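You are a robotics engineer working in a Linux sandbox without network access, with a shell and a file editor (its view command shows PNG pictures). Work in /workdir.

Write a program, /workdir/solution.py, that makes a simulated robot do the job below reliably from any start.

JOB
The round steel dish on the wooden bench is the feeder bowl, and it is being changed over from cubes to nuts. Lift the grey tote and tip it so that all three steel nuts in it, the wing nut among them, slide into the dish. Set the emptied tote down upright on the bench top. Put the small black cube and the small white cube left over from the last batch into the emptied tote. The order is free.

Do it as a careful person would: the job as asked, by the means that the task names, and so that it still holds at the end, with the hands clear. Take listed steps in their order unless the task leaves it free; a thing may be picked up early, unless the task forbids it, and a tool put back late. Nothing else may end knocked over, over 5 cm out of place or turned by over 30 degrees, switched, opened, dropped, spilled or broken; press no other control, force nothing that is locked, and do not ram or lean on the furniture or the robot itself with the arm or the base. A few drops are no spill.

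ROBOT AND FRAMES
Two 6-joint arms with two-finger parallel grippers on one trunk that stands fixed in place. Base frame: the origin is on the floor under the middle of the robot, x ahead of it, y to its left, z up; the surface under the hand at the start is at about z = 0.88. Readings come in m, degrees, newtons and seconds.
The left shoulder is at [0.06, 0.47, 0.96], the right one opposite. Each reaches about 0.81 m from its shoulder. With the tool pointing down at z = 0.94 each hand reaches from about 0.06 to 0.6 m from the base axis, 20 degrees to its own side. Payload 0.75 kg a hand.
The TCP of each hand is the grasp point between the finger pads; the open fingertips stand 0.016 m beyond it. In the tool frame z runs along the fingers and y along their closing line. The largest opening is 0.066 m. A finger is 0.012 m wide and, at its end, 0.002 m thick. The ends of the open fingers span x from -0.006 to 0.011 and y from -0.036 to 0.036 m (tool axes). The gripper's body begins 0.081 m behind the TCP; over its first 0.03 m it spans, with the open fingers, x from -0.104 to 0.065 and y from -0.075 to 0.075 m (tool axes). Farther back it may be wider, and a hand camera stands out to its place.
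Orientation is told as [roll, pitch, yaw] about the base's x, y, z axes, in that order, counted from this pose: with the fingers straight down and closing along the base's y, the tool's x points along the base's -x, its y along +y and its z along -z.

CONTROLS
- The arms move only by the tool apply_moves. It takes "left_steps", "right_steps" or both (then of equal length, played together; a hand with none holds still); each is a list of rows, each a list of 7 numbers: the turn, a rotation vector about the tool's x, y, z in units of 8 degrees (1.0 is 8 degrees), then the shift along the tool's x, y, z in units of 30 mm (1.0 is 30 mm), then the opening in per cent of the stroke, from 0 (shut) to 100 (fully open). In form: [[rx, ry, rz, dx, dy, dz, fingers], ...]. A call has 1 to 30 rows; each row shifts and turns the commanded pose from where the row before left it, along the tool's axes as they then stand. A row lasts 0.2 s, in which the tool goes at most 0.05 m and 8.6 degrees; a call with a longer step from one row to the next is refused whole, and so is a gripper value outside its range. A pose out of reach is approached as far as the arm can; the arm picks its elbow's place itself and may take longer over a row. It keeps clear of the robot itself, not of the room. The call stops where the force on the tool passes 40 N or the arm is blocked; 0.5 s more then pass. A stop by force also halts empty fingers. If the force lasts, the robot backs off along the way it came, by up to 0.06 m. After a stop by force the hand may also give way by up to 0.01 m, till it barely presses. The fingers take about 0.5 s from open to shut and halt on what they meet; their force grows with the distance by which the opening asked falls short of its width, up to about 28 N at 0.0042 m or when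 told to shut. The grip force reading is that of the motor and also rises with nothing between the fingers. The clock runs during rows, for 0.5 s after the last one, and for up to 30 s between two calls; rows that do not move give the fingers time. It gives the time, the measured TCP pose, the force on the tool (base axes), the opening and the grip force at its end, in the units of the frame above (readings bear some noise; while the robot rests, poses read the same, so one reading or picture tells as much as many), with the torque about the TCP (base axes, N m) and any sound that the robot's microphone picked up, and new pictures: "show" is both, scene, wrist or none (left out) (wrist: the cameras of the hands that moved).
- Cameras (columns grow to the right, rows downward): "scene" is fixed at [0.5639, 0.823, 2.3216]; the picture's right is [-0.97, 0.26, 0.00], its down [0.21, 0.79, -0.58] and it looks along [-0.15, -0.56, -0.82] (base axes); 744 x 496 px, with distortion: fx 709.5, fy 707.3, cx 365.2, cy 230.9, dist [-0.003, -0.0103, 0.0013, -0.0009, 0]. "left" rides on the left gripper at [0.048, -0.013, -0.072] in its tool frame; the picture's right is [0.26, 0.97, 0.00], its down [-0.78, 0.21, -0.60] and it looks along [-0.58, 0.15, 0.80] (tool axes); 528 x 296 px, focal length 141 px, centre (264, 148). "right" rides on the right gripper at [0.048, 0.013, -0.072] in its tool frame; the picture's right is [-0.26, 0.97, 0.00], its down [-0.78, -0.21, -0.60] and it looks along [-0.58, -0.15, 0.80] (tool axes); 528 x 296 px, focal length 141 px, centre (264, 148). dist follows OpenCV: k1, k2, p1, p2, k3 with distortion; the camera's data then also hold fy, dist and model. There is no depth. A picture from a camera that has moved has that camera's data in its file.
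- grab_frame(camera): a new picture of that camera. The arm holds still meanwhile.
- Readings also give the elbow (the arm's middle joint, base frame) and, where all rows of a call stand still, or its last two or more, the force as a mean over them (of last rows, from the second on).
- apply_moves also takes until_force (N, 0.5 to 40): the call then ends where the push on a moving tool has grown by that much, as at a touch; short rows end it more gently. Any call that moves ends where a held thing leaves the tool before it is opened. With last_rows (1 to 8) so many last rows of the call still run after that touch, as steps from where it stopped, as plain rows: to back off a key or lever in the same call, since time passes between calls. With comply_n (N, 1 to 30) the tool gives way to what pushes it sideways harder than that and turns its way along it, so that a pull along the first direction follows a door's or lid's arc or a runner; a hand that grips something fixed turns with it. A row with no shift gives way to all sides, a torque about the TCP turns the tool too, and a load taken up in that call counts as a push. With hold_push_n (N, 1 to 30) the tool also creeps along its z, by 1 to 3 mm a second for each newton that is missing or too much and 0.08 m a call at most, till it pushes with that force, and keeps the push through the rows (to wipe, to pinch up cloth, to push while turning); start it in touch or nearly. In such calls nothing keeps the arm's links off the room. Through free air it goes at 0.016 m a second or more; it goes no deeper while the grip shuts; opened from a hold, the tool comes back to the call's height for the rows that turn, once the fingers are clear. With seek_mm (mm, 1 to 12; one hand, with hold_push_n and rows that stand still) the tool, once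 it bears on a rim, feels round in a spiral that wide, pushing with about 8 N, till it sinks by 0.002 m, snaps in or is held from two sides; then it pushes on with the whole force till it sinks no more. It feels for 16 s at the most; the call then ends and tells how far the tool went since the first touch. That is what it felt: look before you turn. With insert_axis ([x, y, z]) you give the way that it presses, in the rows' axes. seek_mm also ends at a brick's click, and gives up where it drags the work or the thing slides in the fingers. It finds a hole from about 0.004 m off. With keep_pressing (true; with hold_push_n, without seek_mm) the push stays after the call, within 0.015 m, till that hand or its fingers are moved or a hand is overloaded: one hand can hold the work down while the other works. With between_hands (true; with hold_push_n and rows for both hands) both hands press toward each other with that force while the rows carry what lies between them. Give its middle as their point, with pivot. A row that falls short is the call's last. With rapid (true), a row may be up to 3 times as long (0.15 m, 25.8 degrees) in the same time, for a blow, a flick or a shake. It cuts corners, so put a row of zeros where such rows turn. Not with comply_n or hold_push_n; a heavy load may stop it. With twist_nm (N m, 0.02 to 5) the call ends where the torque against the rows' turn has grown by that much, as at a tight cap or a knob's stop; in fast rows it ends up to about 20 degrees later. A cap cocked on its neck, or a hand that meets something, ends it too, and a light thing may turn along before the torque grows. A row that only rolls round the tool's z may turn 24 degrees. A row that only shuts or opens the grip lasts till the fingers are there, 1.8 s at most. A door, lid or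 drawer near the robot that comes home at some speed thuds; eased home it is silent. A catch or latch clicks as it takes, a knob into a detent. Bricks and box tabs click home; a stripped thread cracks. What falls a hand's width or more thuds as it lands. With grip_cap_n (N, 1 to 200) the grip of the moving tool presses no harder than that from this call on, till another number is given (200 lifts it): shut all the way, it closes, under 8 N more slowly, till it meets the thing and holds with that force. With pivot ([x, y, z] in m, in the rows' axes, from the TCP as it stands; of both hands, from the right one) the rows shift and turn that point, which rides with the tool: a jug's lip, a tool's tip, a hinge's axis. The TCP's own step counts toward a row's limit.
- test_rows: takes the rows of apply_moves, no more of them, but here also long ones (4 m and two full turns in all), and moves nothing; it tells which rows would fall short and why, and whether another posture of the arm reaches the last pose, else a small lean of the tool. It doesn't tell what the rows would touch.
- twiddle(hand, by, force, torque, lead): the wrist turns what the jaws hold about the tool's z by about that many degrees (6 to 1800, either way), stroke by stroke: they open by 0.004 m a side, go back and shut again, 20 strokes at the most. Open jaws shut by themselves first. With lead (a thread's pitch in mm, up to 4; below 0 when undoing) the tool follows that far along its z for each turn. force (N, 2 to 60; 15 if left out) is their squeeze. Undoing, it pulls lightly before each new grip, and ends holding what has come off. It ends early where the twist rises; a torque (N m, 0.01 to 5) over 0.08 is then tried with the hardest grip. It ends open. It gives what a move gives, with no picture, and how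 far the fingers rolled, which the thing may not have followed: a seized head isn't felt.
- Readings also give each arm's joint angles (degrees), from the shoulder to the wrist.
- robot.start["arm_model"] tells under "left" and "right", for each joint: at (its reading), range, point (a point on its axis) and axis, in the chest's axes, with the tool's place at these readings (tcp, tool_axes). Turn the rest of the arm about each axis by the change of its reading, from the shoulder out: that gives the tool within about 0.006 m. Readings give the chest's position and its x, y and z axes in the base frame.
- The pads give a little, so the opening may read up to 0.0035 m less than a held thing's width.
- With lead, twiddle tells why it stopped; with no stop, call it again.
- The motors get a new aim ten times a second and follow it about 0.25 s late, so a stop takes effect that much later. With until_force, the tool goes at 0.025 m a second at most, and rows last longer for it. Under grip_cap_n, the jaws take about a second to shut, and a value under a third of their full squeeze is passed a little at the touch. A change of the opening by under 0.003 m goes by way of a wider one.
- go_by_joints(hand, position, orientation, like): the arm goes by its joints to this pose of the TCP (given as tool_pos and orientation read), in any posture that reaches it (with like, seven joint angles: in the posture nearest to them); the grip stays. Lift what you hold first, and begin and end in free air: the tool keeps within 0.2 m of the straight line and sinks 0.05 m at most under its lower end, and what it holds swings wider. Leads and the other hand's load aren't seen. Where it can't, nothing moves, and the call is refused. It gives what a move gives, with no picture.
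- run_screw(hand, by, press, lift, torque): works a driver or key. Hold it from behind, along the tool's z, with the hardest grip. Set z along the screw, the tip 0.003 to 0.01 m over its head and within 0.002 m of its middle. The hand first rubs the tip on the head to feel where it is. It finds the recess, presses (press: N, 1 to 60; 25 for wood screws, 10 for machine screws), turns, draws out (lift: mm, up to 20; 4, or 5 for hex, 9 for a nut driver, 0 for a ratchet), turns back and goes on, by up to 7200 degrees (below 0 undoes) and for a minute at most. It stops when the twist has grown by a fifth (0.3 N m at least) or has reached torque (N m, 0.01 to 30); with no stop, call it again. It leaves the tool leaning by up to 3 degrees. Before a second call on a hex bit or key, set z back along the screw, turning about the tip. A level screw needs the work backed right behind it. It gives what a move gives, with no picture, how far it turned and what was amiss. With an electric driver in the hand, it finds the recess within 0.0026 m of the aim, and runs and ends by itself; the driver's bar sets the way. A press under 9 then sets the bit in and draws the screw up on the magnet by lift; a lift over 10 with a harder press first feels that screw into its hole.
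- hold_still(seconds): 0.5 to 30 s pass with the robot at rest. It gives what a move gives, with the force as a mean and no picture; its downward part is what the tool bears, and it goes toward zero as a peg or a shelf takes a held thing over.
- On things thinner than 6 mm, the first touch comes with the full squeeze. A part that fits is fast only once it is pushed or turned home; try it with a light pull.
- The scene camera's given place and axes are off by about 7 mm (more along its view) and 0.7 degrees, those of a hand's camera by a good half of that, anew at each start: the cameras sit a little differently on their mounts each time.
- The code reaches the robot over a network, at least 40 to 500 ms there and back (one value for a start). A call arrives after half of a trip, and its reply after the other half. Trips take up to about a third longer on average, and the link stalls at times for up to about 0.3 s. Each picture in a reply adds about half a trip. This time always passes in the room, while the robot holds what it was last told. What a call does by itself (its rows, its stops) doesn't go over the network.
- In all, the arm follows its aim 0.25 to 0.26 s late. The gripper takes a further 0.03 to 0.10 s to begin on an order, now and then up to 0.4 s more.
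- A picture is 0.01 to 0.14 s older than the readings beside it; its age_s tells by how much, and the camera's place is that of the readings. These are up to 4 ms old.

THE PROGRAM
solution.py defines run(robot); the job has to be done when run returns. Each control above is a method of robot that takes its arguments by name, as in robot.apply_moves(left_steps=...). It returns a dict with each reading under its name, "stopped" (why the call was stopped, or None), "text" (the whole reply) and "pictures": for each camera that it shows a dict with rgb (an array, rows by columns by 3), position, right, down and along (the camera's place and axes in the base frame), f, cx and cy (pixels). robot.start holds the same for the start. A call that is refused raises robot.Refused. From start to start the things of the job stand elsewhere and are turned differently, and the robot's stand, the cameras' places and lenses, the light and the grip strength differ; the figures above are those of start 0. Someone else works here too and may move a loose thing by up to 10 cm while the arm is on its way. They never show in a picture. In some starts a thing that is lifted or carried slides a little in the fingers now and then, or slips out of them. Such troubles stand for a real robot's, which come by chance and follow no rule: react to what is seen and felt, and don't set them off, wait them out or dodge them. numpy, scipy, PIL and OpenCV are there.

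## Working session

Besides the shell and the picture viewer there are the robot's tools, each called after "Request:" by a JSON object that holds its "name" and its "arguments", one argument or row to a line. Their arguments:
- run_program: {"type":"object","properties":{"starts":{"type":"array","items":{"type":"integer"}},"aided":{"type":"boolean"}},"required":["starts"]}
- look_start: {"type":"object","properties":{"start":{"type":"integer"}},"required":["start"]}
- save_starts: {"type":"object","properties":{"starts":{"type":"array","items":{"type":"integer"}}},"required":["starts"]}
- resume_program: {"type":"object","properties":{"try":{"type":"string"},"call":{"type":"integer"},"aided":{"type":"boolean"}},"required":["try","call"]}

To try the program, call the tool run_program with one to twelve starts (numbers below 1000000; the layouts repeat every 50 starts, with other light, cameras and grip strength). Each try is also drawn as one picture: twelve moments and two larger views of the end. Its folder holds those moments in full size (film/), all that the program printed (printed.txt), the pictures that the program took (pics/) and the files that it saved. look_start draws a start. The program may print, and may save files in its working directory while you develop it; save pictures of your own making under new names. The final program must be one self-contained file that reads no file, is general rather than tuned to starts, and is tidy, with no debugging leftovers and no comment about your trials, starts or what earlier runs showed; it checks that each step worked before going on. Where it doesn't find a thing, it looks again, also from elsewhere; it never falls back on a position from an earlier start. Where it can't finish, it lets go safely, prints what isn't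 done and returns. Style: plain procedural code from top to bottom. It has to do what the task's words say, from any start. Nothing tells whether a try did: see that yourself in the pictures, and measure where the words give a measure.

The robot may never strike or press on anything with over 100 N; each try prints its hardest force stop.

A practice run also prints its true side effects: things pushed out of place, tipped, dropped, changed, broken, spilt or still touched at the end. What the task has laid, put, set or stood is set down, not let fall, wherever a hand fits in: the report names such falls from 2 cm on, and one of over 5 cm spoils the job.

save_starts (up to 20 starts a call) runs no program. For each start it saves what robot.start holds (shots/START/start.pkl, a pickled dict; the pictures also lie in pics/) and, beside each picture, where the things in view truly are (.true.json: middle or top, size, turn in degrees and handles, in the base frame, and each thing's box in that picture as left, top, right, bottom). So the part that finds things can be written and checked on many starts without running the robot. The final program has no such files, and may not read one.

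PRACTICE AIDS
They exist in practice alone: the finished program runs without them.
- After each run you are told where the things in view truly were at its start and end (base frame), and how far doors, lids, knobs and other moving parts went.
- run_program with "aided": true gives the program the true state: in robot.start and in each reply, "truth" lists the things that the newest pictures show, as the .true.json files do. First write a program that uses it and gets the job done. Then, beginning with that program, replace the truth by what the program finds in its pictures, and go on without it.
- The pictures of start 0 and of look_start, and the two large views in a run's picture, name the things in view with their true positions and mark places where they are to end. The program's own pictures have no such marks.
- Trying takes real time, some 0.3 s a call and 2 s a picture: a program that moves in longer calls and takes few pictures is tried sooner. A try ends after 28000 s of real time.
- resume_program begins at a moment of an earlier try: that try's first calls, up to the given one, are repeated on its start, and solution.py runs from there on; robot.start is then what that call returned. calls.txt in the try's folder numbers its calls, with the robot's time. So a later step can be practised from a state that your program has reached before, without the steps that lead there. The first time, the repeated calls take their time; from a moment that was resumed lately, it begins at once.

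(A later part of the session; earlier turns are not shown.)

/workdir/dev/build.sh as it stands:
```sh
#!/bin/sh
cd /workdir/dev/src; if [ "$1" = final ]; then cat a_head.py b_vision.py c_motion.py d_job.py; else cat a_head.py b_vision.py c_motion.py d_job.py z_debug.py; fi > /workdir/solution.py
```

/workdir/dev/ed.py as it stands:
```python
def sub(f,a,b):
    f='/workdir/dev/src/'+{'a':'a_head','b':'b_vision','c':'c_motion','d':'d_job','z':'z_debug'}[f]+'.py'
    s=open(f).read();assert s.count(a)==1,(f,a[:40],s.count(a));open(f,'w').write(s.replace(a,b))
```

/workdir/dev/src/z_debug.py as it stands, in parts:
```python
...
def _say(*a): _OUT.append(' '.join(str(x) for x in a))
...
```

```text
truly, parts that move: left side bench drawer slides from 0 (shut) to 385 (open) mm: 0 at the start, 0 to 0 on the way, 0 at the end; second socket switch turns from -7 (shut) to 7 (open) degrees: 7 at the start, 7 to 7 on the way, 7 at the end; socket switch turns from -7 (shut) to 7 (open) degrees: -7 at the start, -7 to -7 on the way, -7 at the end; spray bottle trigger turns from 0 (shut) to 20 (open) degrees: -0 at the start, -0 to -0 on the way, -0 at the end
Traceback (most recent call last):
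  File "solution.py", line 1128, in run
    try: _run(_Proxy(robot))
         ~~~~^^^^^^^^^^^^^^^
  File "solution.py", line 1046, in run
    emptied = persist(empty_tote)
  File "solution.py", line 1026, in persist
    step(attempt, *names)
    ~~~~^^^^^^^^^^^^^^^^^
  File "solution.py", line 906, in empty_tote
    tip_tote(138 if STATE["pours"] else 133)
    ~~~~~~~~^^^^^^^^^^^^^^^^^^^^^^^^^^^^^^^^
  File "solution.py", line 804, in tip_tote
    seen = watch_dish()
  File "solution.py", line 789, in watch_dish
    made_out, seen = see_pour(THINGS["dish"], measured=False)
                     ~~~~~~~~^^^^^^^^^^^^^^^^^^^^^^^^^^^^^^^^
  File "solution.py", line 1068, in g
    after(r,*a,**k);return r
    ~~~~~^^^^^^^^^^
TypeError: <lambda>() got an unexpected keyword argument 'measured'

start 1011: the program crashed; ended at 105 s after 55 calls; force stops 0; side effects: box tipped; box is still touched; picture: runs/020_start1011/film.png
truly, at the start (base frame, m): grey tote middle [0.42, 0.0, 0.94], turned -90.0 degrees; steel parts dish middle [0.533, -0.253, 0.901], turned 82.0 degrees; nut middle [0.42, 0.0, 0.888], turned -90.0 degrees; wing nut middle [0.45, -0.025, 0.894], turned -90.0 degrees; nut middle [0.42, -0.05, 0.888], turned -90.0 degrees; side bench top top [0.538, -0.12, 0.88], turned -90.0 degrees; cube middle [0.354, -0.22, 0.892], turned -168.0 degrees; cube middle [0.397, 0.192, 0.892], turned -13.0 degrees; pen middle [0.318, 0.744, 0.961], turned -93.0 degrees; pen middle [0.318, 0.786, 0.961], turned -88.0 degrees; cube middle [0.226, 0.746, 0.897], turned -89.0 degrees; spray bottle trigger middle [0.682, 0.352, 1.105], turned to -0.0 degrees (shut 0.0, open 20.0); worn pen middle [0.318, 0.828, 0.961], turned -96.0 degrees; microfibre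 cloth middle [0.433, -0.463, 0.883], its own corners [[0.286, -0.33, 0.883], [0.297, -0.59, 0.883], [0.563, -0.586, 0.883], [0.552, -0.327, 0.886]], 100% lying open; cube middle [0.226, 0.788, 0.897], turned -91.0 degrees; lid middle [0.7, -0.32, 1.09], turned -90.0 degrees
truly, at the end (base frame, m): grey tote middle [0.457, -0.117, 1.139], turned 143.0 degrees; steel parts dish middle [0.533, -0.253, 0.901], turned 82.0 degrees; wing nut middle [0.534, -0.152, 1.026], turned -166.0 degrees; nut middle [0.526, -0.135, 1.031], turned 143.0 degrees; side bench top top [0.538, -0.12, 0.88], turned -90.0 degrees; cube middle [0.354, -0.22, 0.892], turned -168.0 degrees; cube middle [0.397, 0.192, 0.892], turned -13.0 degrees; exercise card middle [0.6, 0.03, 0.88], turned -96.0 degrees; sponge middle [0.7, 0.17, 0.896]; left side bench drawer middle [0.418, 0.109, 0.759], slid to 0.0 (shut 0.0, open 0.385); rubber stamp middle [0.76, 0.05, 0.919], turned -80.0 degrees; spray bottle middle [0.7, 0.32, 1.015], turned -60.0 degrees; safety goggles middle [0.72, -0.06, 1.467], turned -80.0 degrees; ink pad middle [0.73, -0.07, 0.888], turned -90.0 degrees; spray bottle trigger middle [0.682, 0.352, 1.105], turned to -0.0 degrees (shut 0.0, open 20.0); lid middle [0.7, -0.32, 1.09], turned -90.0 degrees
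truly, parts that move: spray bottle trigger turns from 0 (shut) to 20 (open) degrees: -0 at the start, -0 to -0 on the way, -0 at the end; right side bench drawer slides from 0 (shut) to 385 (open) mm: 0 at the start, 0 to 0 on the way, 0 at the end; left side bench drawer slides from 0 (shut) to 385 (open) mm: 0 at the start, 0 to 0 on the way, 0 at the end; second socket switch turns from -7 (shut) to 7 (open) degrees: 7 at the start, 7 to 7 on the way, 7 at the end; socket switch turns from -7 (shut) to 7 (open) degrees: -7 at the start, -7 to -7 on the way, -7 at the end
Setback: the tote slipped.
Traceback (most recent call last):
  File "solution.py", line 1128, in run
    try: _run(_Proxy(robot))
         ~~~~^^^^^^^^^^^^^^^
  File "solution.py", line 1046, in run
    emptied = persist(empty_tote)
  File "solution.py", line 1026, in persist
    step(attempt, *names)
    ~~~~^^^^^^^^^^^^^^^^^
  File "solution.py", line 906, in empty_tote
    tip_tote(138 if STATE["pours"] else 133)
    ~~~~~~~~^^^^^^^^^^^^^^^^^^^^^^^^^^^^^^^^
  File "solution.py", line 804, in tip_tote
    seen = watch_dish()
  File "solution.py", line 789, in watch_dish
    made_out, seen = see_pour(THINGS["dish"], measured=False)
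                     ~~~~~~~~^^^^^^^^^^^^^^^^^^^^^^^^^^^^^^^^
  File "solution.py", line 1068, in g
    after(r,*a,**k);return r
    ~~~~~^^^^^^^^^^
TypeError: <lambda>() got an unexpected keyword argument 'measured'

start 1013: the program crashed; ended at 53 s after 31 calls; force stops 0; side effects: box tipped; box is still touched; picture: runs/020_start1013/film.png
truly, at the start (base frame, m): grey tote middle [0.47, 0.0, 0.94], turned -90.0 degrees; steel parts dish middle [0.535, -0.278, 0.901], turned -49.0 degrees; nut middle [0.47, 0.0, 0.888], turned -90.0 degrees; wing nut middle [0.5, -0.025, 0.894], turned -90.0 degrees; nut middle [0.47, -0.05, 0.888], turned -90.0 degrees; side bench top top [0.588, -0.12, 0.88], turned -90.0 degrees; cube middle [0.293, -0.213, 0.892], turned 162.0 degrees; cube middle [0.456, 0.184, 0.892], turned 47.0 degrees; pen middle [0.368, 0.744, 0.961], turned -93.0 degrees; pen middle [0.368, 0.786, 0.961], turned -88.0 degrees; cube middle [0.276, 0.746, 0.897], turned -89.0 degrees; worn pen middle [0.368, 0.828, 0.961], turned -96.0 degrees; cube middle [0.276, 0.788, 0.897], turned -91.0 degrees; cube pallet middle [0.255, 0.788, 0.886], turned -90.0 degrees; loop wand middle [0.168, 0.807, 0.89], turned 90.0 degrees
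truly, at the end (base frame, m): grey tote middle [0.456, -0.136, 1.142], turned 155.0 degrees; steel parts dish middle [0.535, -0.278, 0.901], turned -49.0 degrees; side bench top top [0.588, -0.12, 0.88], turned -90.0 degrees; cube middle [0.293, -0.213, 0.892], turned 162.0 degrees; cube middle [0.456, 0.184, 0.892], turned 47.0 degrees; exercise card middle [0.65, 0.03, 0.88], turned -96.0 degrees; left side bench drawer middle [0.468, 0.109, 0.759], slid to 0.0 (shut 0.0, open 0.385); sponge middle [0.75, 0.17, 0.896]; lid middle [0.75, -0.32, 1.09], turned -90.0 degrees; ink pad middle [0.78, -0.07, 0.888], turned -90.0 degrees; rubber stamp middle [0.81, 0.05, 0.919], turned -80.0 degrees; safety goggles middle [0.77, -0.06, 1.467], turned -80.0 degrees; spray bottle middle [0.75, 0.32, 1.015], turned -60.0 degrees; spray bottle trigger middle [0.732, 0.352, 1.105], turned to -0.0 degrees (shut 0.0, open 20.0); second socket switch middle [0.884, 0.085, 1.097], turned to 7.0 degrees (shut -7.0, open 7.0); socket switch middle [0.884, 0.115, 1.097], turned to -7.0 degrees (shut -7.0, open 7.0)
truly, parts that move: left side bench drawer slides from 0 (shut) to 385 (open) mm: 0 at the start, 0 to 0 on the way, 0 at the end; right side bench drawer slides from 0 (shut) to 385 (open) mm: 0 at the start, 0 to 0 on the way, 0 at the end; spray bottle trigger turns from 0 (shut) to 20 (open) degrees: -0 at the start, -0 to -0 on the way, -0 at the end; second socket switch turns from -7 (shut) to 7 (open) degrees: 7 at the start, 7 to 7 on the way, 7 at the end; socket switch turns from -7 (shut) to 7 (open) degrees: -7 at the start, -7 to -7 on the way, -7 at the end
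Traceback (most recent call last):
  File "solution.py", line 1128, in run
    try: _run(_Proxy(robot))
         ~~~~^^^^^^^^^^^^^^^
  File "solution.py", line 1046, in run
    emptied = persist(empty_tote)
  File "solution.py", line 1026, in persist
    step(attempt, *names)
    ~~~~^^^^^^^^^^^^^^^^^
  File "solution.py", line 906, in empty_tote
    tip_tote(138 if STATE["pours"] else 133)
    ~~~~~~~~^^^^^^^^^^^^^^^^^^^^^^^^^^^^^^^^
  File "solution.py", line 804, in tip_tote
    seen = watch_dish()
  File "solution.py", line 789, in watch_dish
    made_out, seen = see_pour(THINGS["dish"], measured=False)
                     ~~~~~~~~^^^^^^^^^^^^^^^^^^^^^^^^^^^^^^^^
  File "solution.py", line 1068, in g
    after(r,*a,**k);return r
    ~~~~~^^^^^^^^^^
TypeError: <lambda>() got an unexpected keyword argument 'measured'

start 1014: the program crashed; ended at 54 s after 32 calls; force stops 0; side effects: box tipped; box is still touched; picture: runs/020_start1014/film.png
truly, at the start (base frame, m): grey tote middle [0.42, -0.05, 0.94], turned -90.0 degrees; steel parts dish middle [0.538, -0.339, 0.901], turned 28.0 degrees; nut middle [0.42, -0.05, 0.888], turned -90.0 degrees; wing nut middle [0.45, -0.075, 0.894], turned -90.0 degrees; nut middle [0.42, -0.1, 0.888], turned -90.0 degrees; side bench top top [0.538, -0.17, 0.88], turned -90.0 degrees; cube middle [0.292, -0.299, 0.892], turned 177.0 degrees; cube middle [0.471, 0.156, 0.892], turned -127.0 degrees; pen middle [0.318, 0.694, 0.961], turned -93.0 degrees; pen middle [0.318, 0.736, 0.961], turned -88.0 degrees; cube middle [0.226, 0.696, 0.897], turned -89.0 degrees; worn pen middle [0.318, 0.778, 0.961], turned -96.0 degrees; cube middle [0.226, 0.738, 0.897], turned -91.0 degrees; pen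 rack middle [0.318, 0.778, 0.914], turned -90.0 degrees; pen middle [0.318, 0.82, 0.961], turned -86.0 degrees; cube pallet middle [0.205, 0.738, 0.886], turned -90.0 degrees
truly, at the end (base frame, m): grey tote middle [0.476, -0.178, 1.143], turned 143.0 degrees; steel parts dish middle [0.538, -0.339, 0.901], turned 28.0 degrees; wing nut middle [0.547, -0.205, 1.033], turned 176.0 degrees; nut middle [0.538, -0.188, 1.04], turned -46.0 degrees; side bench top top [0.538, -0.17, 0.88], turned -90.0 degrees; cube middle [0.292, -0.299, 0.892], turned 177.0 degrees; exercise card middle [0.6, -0.02, 0.88], turned -96.0 degrees; sponge middle [0.7, 0.12, 0.896]; lid middle [0.7, -0.37, 1.09], turned -90.0 degrees; rubber stamp middle [0.76, 0.0, 0.919], turned -80.0 degrees; safety goggles middle [0.72, -0.11, 1.467], turned -80.0 degrees; left side bench drawer middle [0.418, 0.059, 0.759], slid to 0.0 (shut 0.0, open 0.385); ink pad middle [0.73, -0.12, 0.888], turned -90.0 degrees; spray bottle middle [0.7, 0.27, 1.015], turned -60.0 degrees; spray bottle trigger middle [0.682, 0.302, 1.105], turned to -0.0 degrees (shut 0.0, open 20.0); second socket switch middle [0.834, 0.035, 1.097], turned to 7.0 degrees (shut -7.0, open 7.0)
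truly, parts that move: left side bench drawer slides from 0 (shut) to 385 (open) mm: 0 at the start, 0 to 0 on the way, 0 at the end; second socket switch turns from -7 (shut) to 7 (open) degrees: 7 at the start, 7 to 7 on the way, 7 at the end; socket switch turns from -7 (shut) to 7 (open) degrees: -7 at the start, -7 to -7 on the way, -7 at the end; spray bottle trigger turns from 0 (shut) to 20 (open) degrees: -0 at the start, -0 to -0 on the way, -0 at the end
Traceback (most recent call last):
  File "solution.py", line 1128, in run
    try: _run(_Proxy(robot))
         ~~~~^^^^^^^^^^^^^^^
  File "solution.py", line 1046, in run
    emptied = persist(empty_tote)
  File "solution.py", line 1026, in persist
    step(attempt, *names)
    ~~~~^^^^^^^^^^^^^^^^^
  File "solution.py", line 906, in empty_tote
    tip_tote(138 if STATE["pours"] else 133)
    ~~~~~~~~^^^^^^^^^^^^^^^^^^^^^^^^^^^^^^^^
  File "solution.py", line 804, in tip_tote
    seen = watch_dish()
  File "solution.py", line 789, in watch_dish
    made_out, seen = see_pour(THINGS["dish"], measured=False)
                     ~~~~~~~~^^^^^^^^^^^^^^^^^^^^^^^^^^^^^^^^
  File "solution.py", line 1068, in g
    after(r,*a,**k);return r
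    ~~~~~^^^^^^^^^^
TypeError: <lambda>() got an unexpected keyword argument 'measured'

start 1015: the program crashed; ended at 50 s after 31 calls; force stops 0; side effects: box tipped; box is still touched; picture: runs/020_start1015/film.png
truly, at the start (base frame, m): grey tote middle [0.47, 0.05, 0.94], turned -90.0 degrees; steel parts dish middle [0.614, -0.264, 0.903], turned 4.0 degrees; nut middle [0.47, 0.05, 0.888], turned -90.0 degrees; wing nut middle [0.5, 0.025, 0.894], turned -90.0 degrees; nut middle [0.47, 0.0, 0.888], turned -90.0 degrees; side bench top top [0.588, -0.07, 0.88], turned -90.0 degrees; cube middle [0.317, -0.281, 0.892], turned -10.0 degrees; cube middle [0.488, 0.254, 0.892], turned 16.0 degrees; pen middle [0.368, 0.794, 0.961], turned -93.0 degrees; pen middle [0.368, 0.836, 0.961], turned -88.0 degrees; cube middle [0.276, 0.796, 0.897], turned -89.0 degrees; spray bottle trigger middle [0.732, 0.402, 1.105], turned to -0.0 degrees (shut 0.0, open 20.0)
truly, at the end (base frame, m): grey tote middle [0.533, -0.12, 1.147], turned 146.0 degrees; steel parts dish middle [0.614, -0.264, 0.903], turned 4.0 degrees; nut middle [0.615, -0.139, 1.033], turned -12.0 degrees; side bench top top [0.588, -0.07, 0.88], turned -90.0 degrees; cube middle [0.317, -0.281, 0.892], turned -10.0 degrees; exercise card middle [0.65, 0.08, 0.88], turned -96.0 degrees; lid middle [0.75, -0.27, 1.09], turned -90.0 degrees; sponge middle [0.75, 0.22, 0.896]; ink pad middle [0.78, -0.02, 0.888], turned -90.0 degrees; rubber stamp middle [0.81, 0.1, 0.919], turned -80.0 degrees; safety goggles middle [0.77, -0.01, 1.467], turned -80.0 degrees; left side bench drawer middle [0.468, 0.159, 0.759], slid to 0.0 (shut 0.0, open 0.385); second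 socket switch middle [0.884, 0.135, 1.097], turned to 7.0 degrees (shut -7.0, open 7.0); socket switch middle [0.884, 0.165, 1.097], turned to -7.0 degrees (shut -7.0, open 7.0); spray bottle middle [0.75, 0.37, 1.015], turned -60.0 degrees; kitchen scale middle [0.78, -0.3, 1.439], turned 0.0 degrees
truly, parts that move: spray bottle trigger turns from 0 (shut) to 20 (open) degrees: -0 at the start, -0 to -0 on the way, -0 at the end; left side bench drawer slides from 0 (shut) to 385 (open) mm: 0 at the start, 0 to 0 on the way, 0 at the end; right side bench drawer slides from 0 (shut) to 385 (open) mm: 0 at the start, 0 to 0 on the way, 0 at the end; second socket switch turns from -7 (shut) to 7 (open) degrees: 7 at the start, 7 to 7 on the way, 7 at the end; socket switch turns from -7 (shut) to 7 (open) degrees: -7 at the start, -7 to -7 on the way, -7 at the end
Traceback (most recent call last):
  File "solution.py", line 1128, in run
    try: _run(_Proxy(robot))
         ~~~~^^^^^^^^^^^^^^^
  File "solution.py", line 1046, in run
    emptied = persist(empty_tote)
  File "solution.py", line 1026, in persist
    step(attempt, *names)
    ~~~~^^^^^^^^^^^^^^^^^
  File "solution.py", line 906, in empty_tote
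    tip_tote(138 if STATE["pours"] else 133)
    ~~~~~~~~^^^^^^^^^^^^^^^^^^^^^^^^^^^^^^^^
  File "solution.py", line 804, in tip_tote
    seen = watch_dish()
  File "solution.py", line 789, in watch_dish
    made_out, seen = see_pour(THINGS["dish"], measured=False)
                     ~~~~~~~~^^^^^^^^^^^^^^^^^^^^^^^^^^^^^^^^
  File "solution.py", line 1068, in g
    after(r,*a,**k);return r
    ~~~~~^^^^^^^^^^
TypeError: <lambda>() got an unexpected keyword argument 'measured'

start 1017: the program crashed; ended at 62 s after 30 calls; force stops 0; side effects: box tipped; box is still touched; picture: runs/020_start1017/film.png
truly, at the start (base frame, m): grey tote middle [0.42, -0.05, 0.94], turned -90.0 degrees; steel parts dish middle [0.501, -0.331, 0.901], turned 10.0 degrees; nut middle [0.42, -0.05, 0.888], turned -90.0 degrees; wing nut middle [0.45, -0.075, 0.894], turned -90.0 degrees; nut middle [0.42, -0.1, 0.888], turned -90.0 degrees; side bench top top [0.538, -0.17, 0.88], turned -90.0 degrees; cube middle [0.308, -0.299, 0.892], turned 38.0 degrees; cube middle [0.422, 0.183, 0.892], turned 89.0 degrees; pen middle [0.318, 0.694, 0.961], turned -93.0 degrees; pen middle [0.318, 0.736, 0.961], turned -88.0 degrees; cube middle [0.226, 0.696, 0.897], turned -89.0 degrees; worn pen middle [0.318, 0.778, 0.961], turned -96.0 degrees; cube middle [0.226, 0.738, 0.897], turned -91.0 degrees; pen rack middle [0.318, 0.778, 0.914], turned -90.0 degrees; pen middle [0.318, 0.82, 0.961], turned -86.0 degrees; cube pallet middle [0.205, 0.738, 0.886], turned -90.0 degrees
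truly, at the end (base frame, m): grey tote middle [0.425, -0.178, 1.139], turned 145.0 degrees; steel parts dish middle [0.501, -0.331, 0.901], turned 10.0 degrees; side bench top top [0.538, -0.17, 0.88], turned -90.0 degrees; cube middle [0.308, -0.299, 0.892], turned 38.0 degrees; exercise card middle [0.6, -0.02, 0.88], turned -96.0 degrees; sponge middle [0.7, 0.12, 0.896]; lid middle [0.7, -0.37, 1.09], turned -90.0 degrees; ink pad middle [0.73, -0.12, 0.888], turned -90.0 degrees; safety goggles middle [0.72, -0.11, 1.467], turned -80.0 degrees; rubber stamp middle [0.76, 0.0, 0.919], turned -80.0 degrees; spray bottle middle [0.7, 0.27, 1.015], turned -60.0 degrees; spray bottle trigger middle [0.682, 0.302, 1.105], turned to -0.0 degrees (shut 0.0, open 20.0); second socket switch middle [0.834, 0.035, 1.097], turned to 7.0 degrees (shut -7.0, open 7.0); socket switch middle [0.834, 0.065, 1.097], turned to -7.0 degrees (shut -7.0, open 7.0); water bottle middle [0.7, -0.37, 0.986], turned -90.0 degrees; lab beaker middle [0.76, -0.27, 0.927], turned -90.0 degrees
truly, parts that move: second socket switch turns from -7 (shut) to 7 (open) degrees: 7 at the start, 7 to 7 on the way, 7 at the end; spray bottle trigger turns from 0 (shut) to 20 (open) degrees: -0 at the start, -0 to -0 on the way, -0 at the end; socket switch turns from -7 (shut) to 7 (open) degrees: -7 at the start, -7 to -7 on the way, -7 at the end
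Traceback (most recent call last):
  File "solution.py", line 1128, in run
    try: _run(_Proxy(robot))
         ~~~~^^^^^^^^^^^^^^^
  File "solution.py", line 1046, in run
    emptied = persist(empty_tote)
  File "solution.py", line 1026, in persist
    step(attempt, *names)
    ~~~~^^^^^^^^^^^^^^^^^
  File "solution.py", line 906, in empty_tote
    tip_tote(138 if STATE["pours"] else 133)
    ~~~~~~~~^^^^^^^^^^^^^^^^^^^^^^^^^^^^^^^^
  File "solution.py", line 804, in tip_tote
    seen = watch_dish()
  File "solution.py", line 789, in watch_dish
    made_out, seen = see_pour(THINGS["dish"], measured=False)
                     ~~~~~~~~^^^^^^^^^^^^^^^^^^^^^^^^^^^^^^^^
  File "solution.py", line 1068, in g
    after(r,*a,**k);return r
    ~~~~~^^^^^^^^^^
TypeError: <lambda>() got an unexpected keyword argument 'measured'
```

```bash
cd /workdir/dev; cat > /tmp/e.py <<'E'
import sys;sys.path.insert(0,'.')
from ed import sub
sub('z',"lambda r,g,s:_say('    dish'","lambda r,g,**k:_say('    dish'")
E
python3 /tmp/e.py; ./build.sh; rm -rf ../runs/020_*/pics
```

```text
(no output)
```

Request:
{"name": "run_program", "arguments": {
  "starts": [1011,1015]
}}

```text
start 1011: the program ran to its end; ended at 295 s after 165 calls; force stops 0; side effects: none; picture: runs/021_start1011/film.png
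truly, at the start (base frame, m): grey tote middle [0.42, 0.0, 0.94], turned -90.0 degrees; steel parts dish middle [0.533, -0.253, 0.901], turned 82.0 degrees; nut middle [0.42, 0.0, 0.888], turned -90.0 degrees; wing nut middle [0.45, -0.025, 0.894], turned -90.0 degrees; nut middle [0.42, -0.05, 0.888], turned -90.0 degrees; side bench top top [0.538, -0.12, 0.88], turned -90.0 degrees; cube middle [0.354, -0.22, 0.892], turned -168.0 degrees; cube middle [0.397, 0.192, 0.892], turned -13.0 degrees; pen middle [0.318, 0.744, 0.961], turned -93.0 degrees; pen middle [0.318, 0.786, 0.961], turned -88.0 degrees; cube middle [0.226, 0.746, 0.897], turned -89.0 degrees; spray bottle trigger middle [0.682, 0.352, 1.105], turned to -0.0 degrees (shut 0.0, open 20.0); worn pen middle [0.318, 0.828, 0.961], turned -96.0 degrees; microfibre cloth middle [0.433, -0.463, 0.883], its own corners [[0.286, -0.33, 0.883], [0.297, -0.59, 0.883], [0.563, -0.586, 0.883], [0.552, -0.327, 0.886]], 100% lying open; cube middle [0.226, 0.788, 0.897], turned -91.0 degrees; lid middle [0.7, -0.32, 1.09], turned -90.0 degrees
truly, at the end (base frame, m): grey tote middle [0.414, 0.009, 0.94], turned -89.0 degrees; steel parts dish middle [0.533, -0.253, 0.901], turned 82.0 degrees; nut middle [0.515, -0.3, 0.898], turned 86.0 degrees; wing nut middle [0.495, -0.262, 0.899], turned 82.0 degrees; nut middle [0.532, -0.229, 0.898], turned -151.0 degrees; side bench top top [0.538, -0.12, 0.88], turned -90.0 degrees; cube middle [0.415, 0.054, 0.896], turned -178.0 degrees; cube middle [0.413, -0.046, 0.896], turned -2.0 degrees
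truly, parts that move: spray bottle trigger turns from 0 (shut) to 20 (open) degrees: -0 at the start, -0 to -0 on the way, -0 at the end; right side bench drawer slides from 0 (shut) to 385 (open) mm: 0 at the start, 0 to 0 on the way, 0 at the end; left side bench drawer slides from 0 (shut) to 385 (open) mm: 0 at the start, 0 to 0 on the way, 0 at the end; second socket switch turns from -7 (shut) to 7 (open) degrees: 7 at the start, 7 to 7 on the way, 7 at the end; socket switch turns from -7 (shut) to 7 (open) degrees: -7 at the start, -7 to -7 on the way, -7 at the end
Done: tote emptied and set down
Done: nuts seen in the dish and none beside it
Done: black cube put into the tote
Done: white cube put into the tote
Done: hands clear

start 1015: the program ran to its end; ended at 222 s after 167 calls; force stops 0; side effects: none; picture: runs/021_start1015/film.png
truly, at the start (base frame, m): grey tote middle [0.47, 0.05, 0.94], turned -90.0 degrees; steel parts dish middle [0.614, -0.264, 0.903], turned 4.0 degrees; nut middle [0.47, 0.05, 0.888], turned -90.0 degrees; wing nut middle [0.5, 0.025, 0.894], turned -90.0 degrees; nut middle [0.47, 0.0, 0.888], turned -90.0 degrees; side bench top top [0.588, -0.07, 0.88], turned -90.0 degrees; cube middle [0.317, -0.281, 0.892], turned -10.0 degrees; cube middle [0.488, 0.254, 0.892], turned 16.0 degrees; pen middle [0.368, 0.794, 0.961], turned -93.0 degrees; pen middle [0.368, 0.836, 0.961], turned -88.0 degrees; cube middle [0.276, 0.796, 0.897], turned -89.0 degrees; spray bottle trigger middle [0.732, 0.402, 1.105], turned to -0.0 degrees (shut 0.0, open 20.0)
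truly, at the end (base frame, m): grey tote middle [0.412, 0.031, 0.94], turned -90.0 degrees; steel parts dish middle [0.614, -0.264, 0.903], turned 4.0 degrees; nut middle [0.622, -0.262, 0.904], turned -54.0 degrees; wing nut middle [0.611, -0.279, 0.906], turned -156.0 degrees; nut middle [0.589, -0.228, 0.903], turned 121.0 degrees; cube middle [0.414, 0.069, 0.896], turned -1.0 degrees; cube middle [0.417, -0.013, 0.896], turned 1.0 degrees
truly, parts that move: spray bottle trigger turns from 0 (shut) to 20 (open) degrees: -0 at the start, -0 to -0 on the way, -0 at the end; left side bench drawer slides from 0 (shut) to 385 (open) mm: 0 at the start, 0 to 0 on the way, 0 at the end; right side bench drawer slides from 0 (shut) to 385 (open) mm: 0 at the start, 0 to 0 on the way, 0 at the end; second socket switch turns from -7 (shut) to 7 (open) degrees: 7 at the start, 7 to 7 on the way, 7 at the end; socket switch turns from -7 (shut) to 7 (open) degrees: -7 at the start, -7 to -7 on the way, -7 at the end
Done: tote emptied and set down
Done: nuts seen in the dish and none beside it
Done: black cube put into the tote
Done: white cube put into the tote
Done: hands clear
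```

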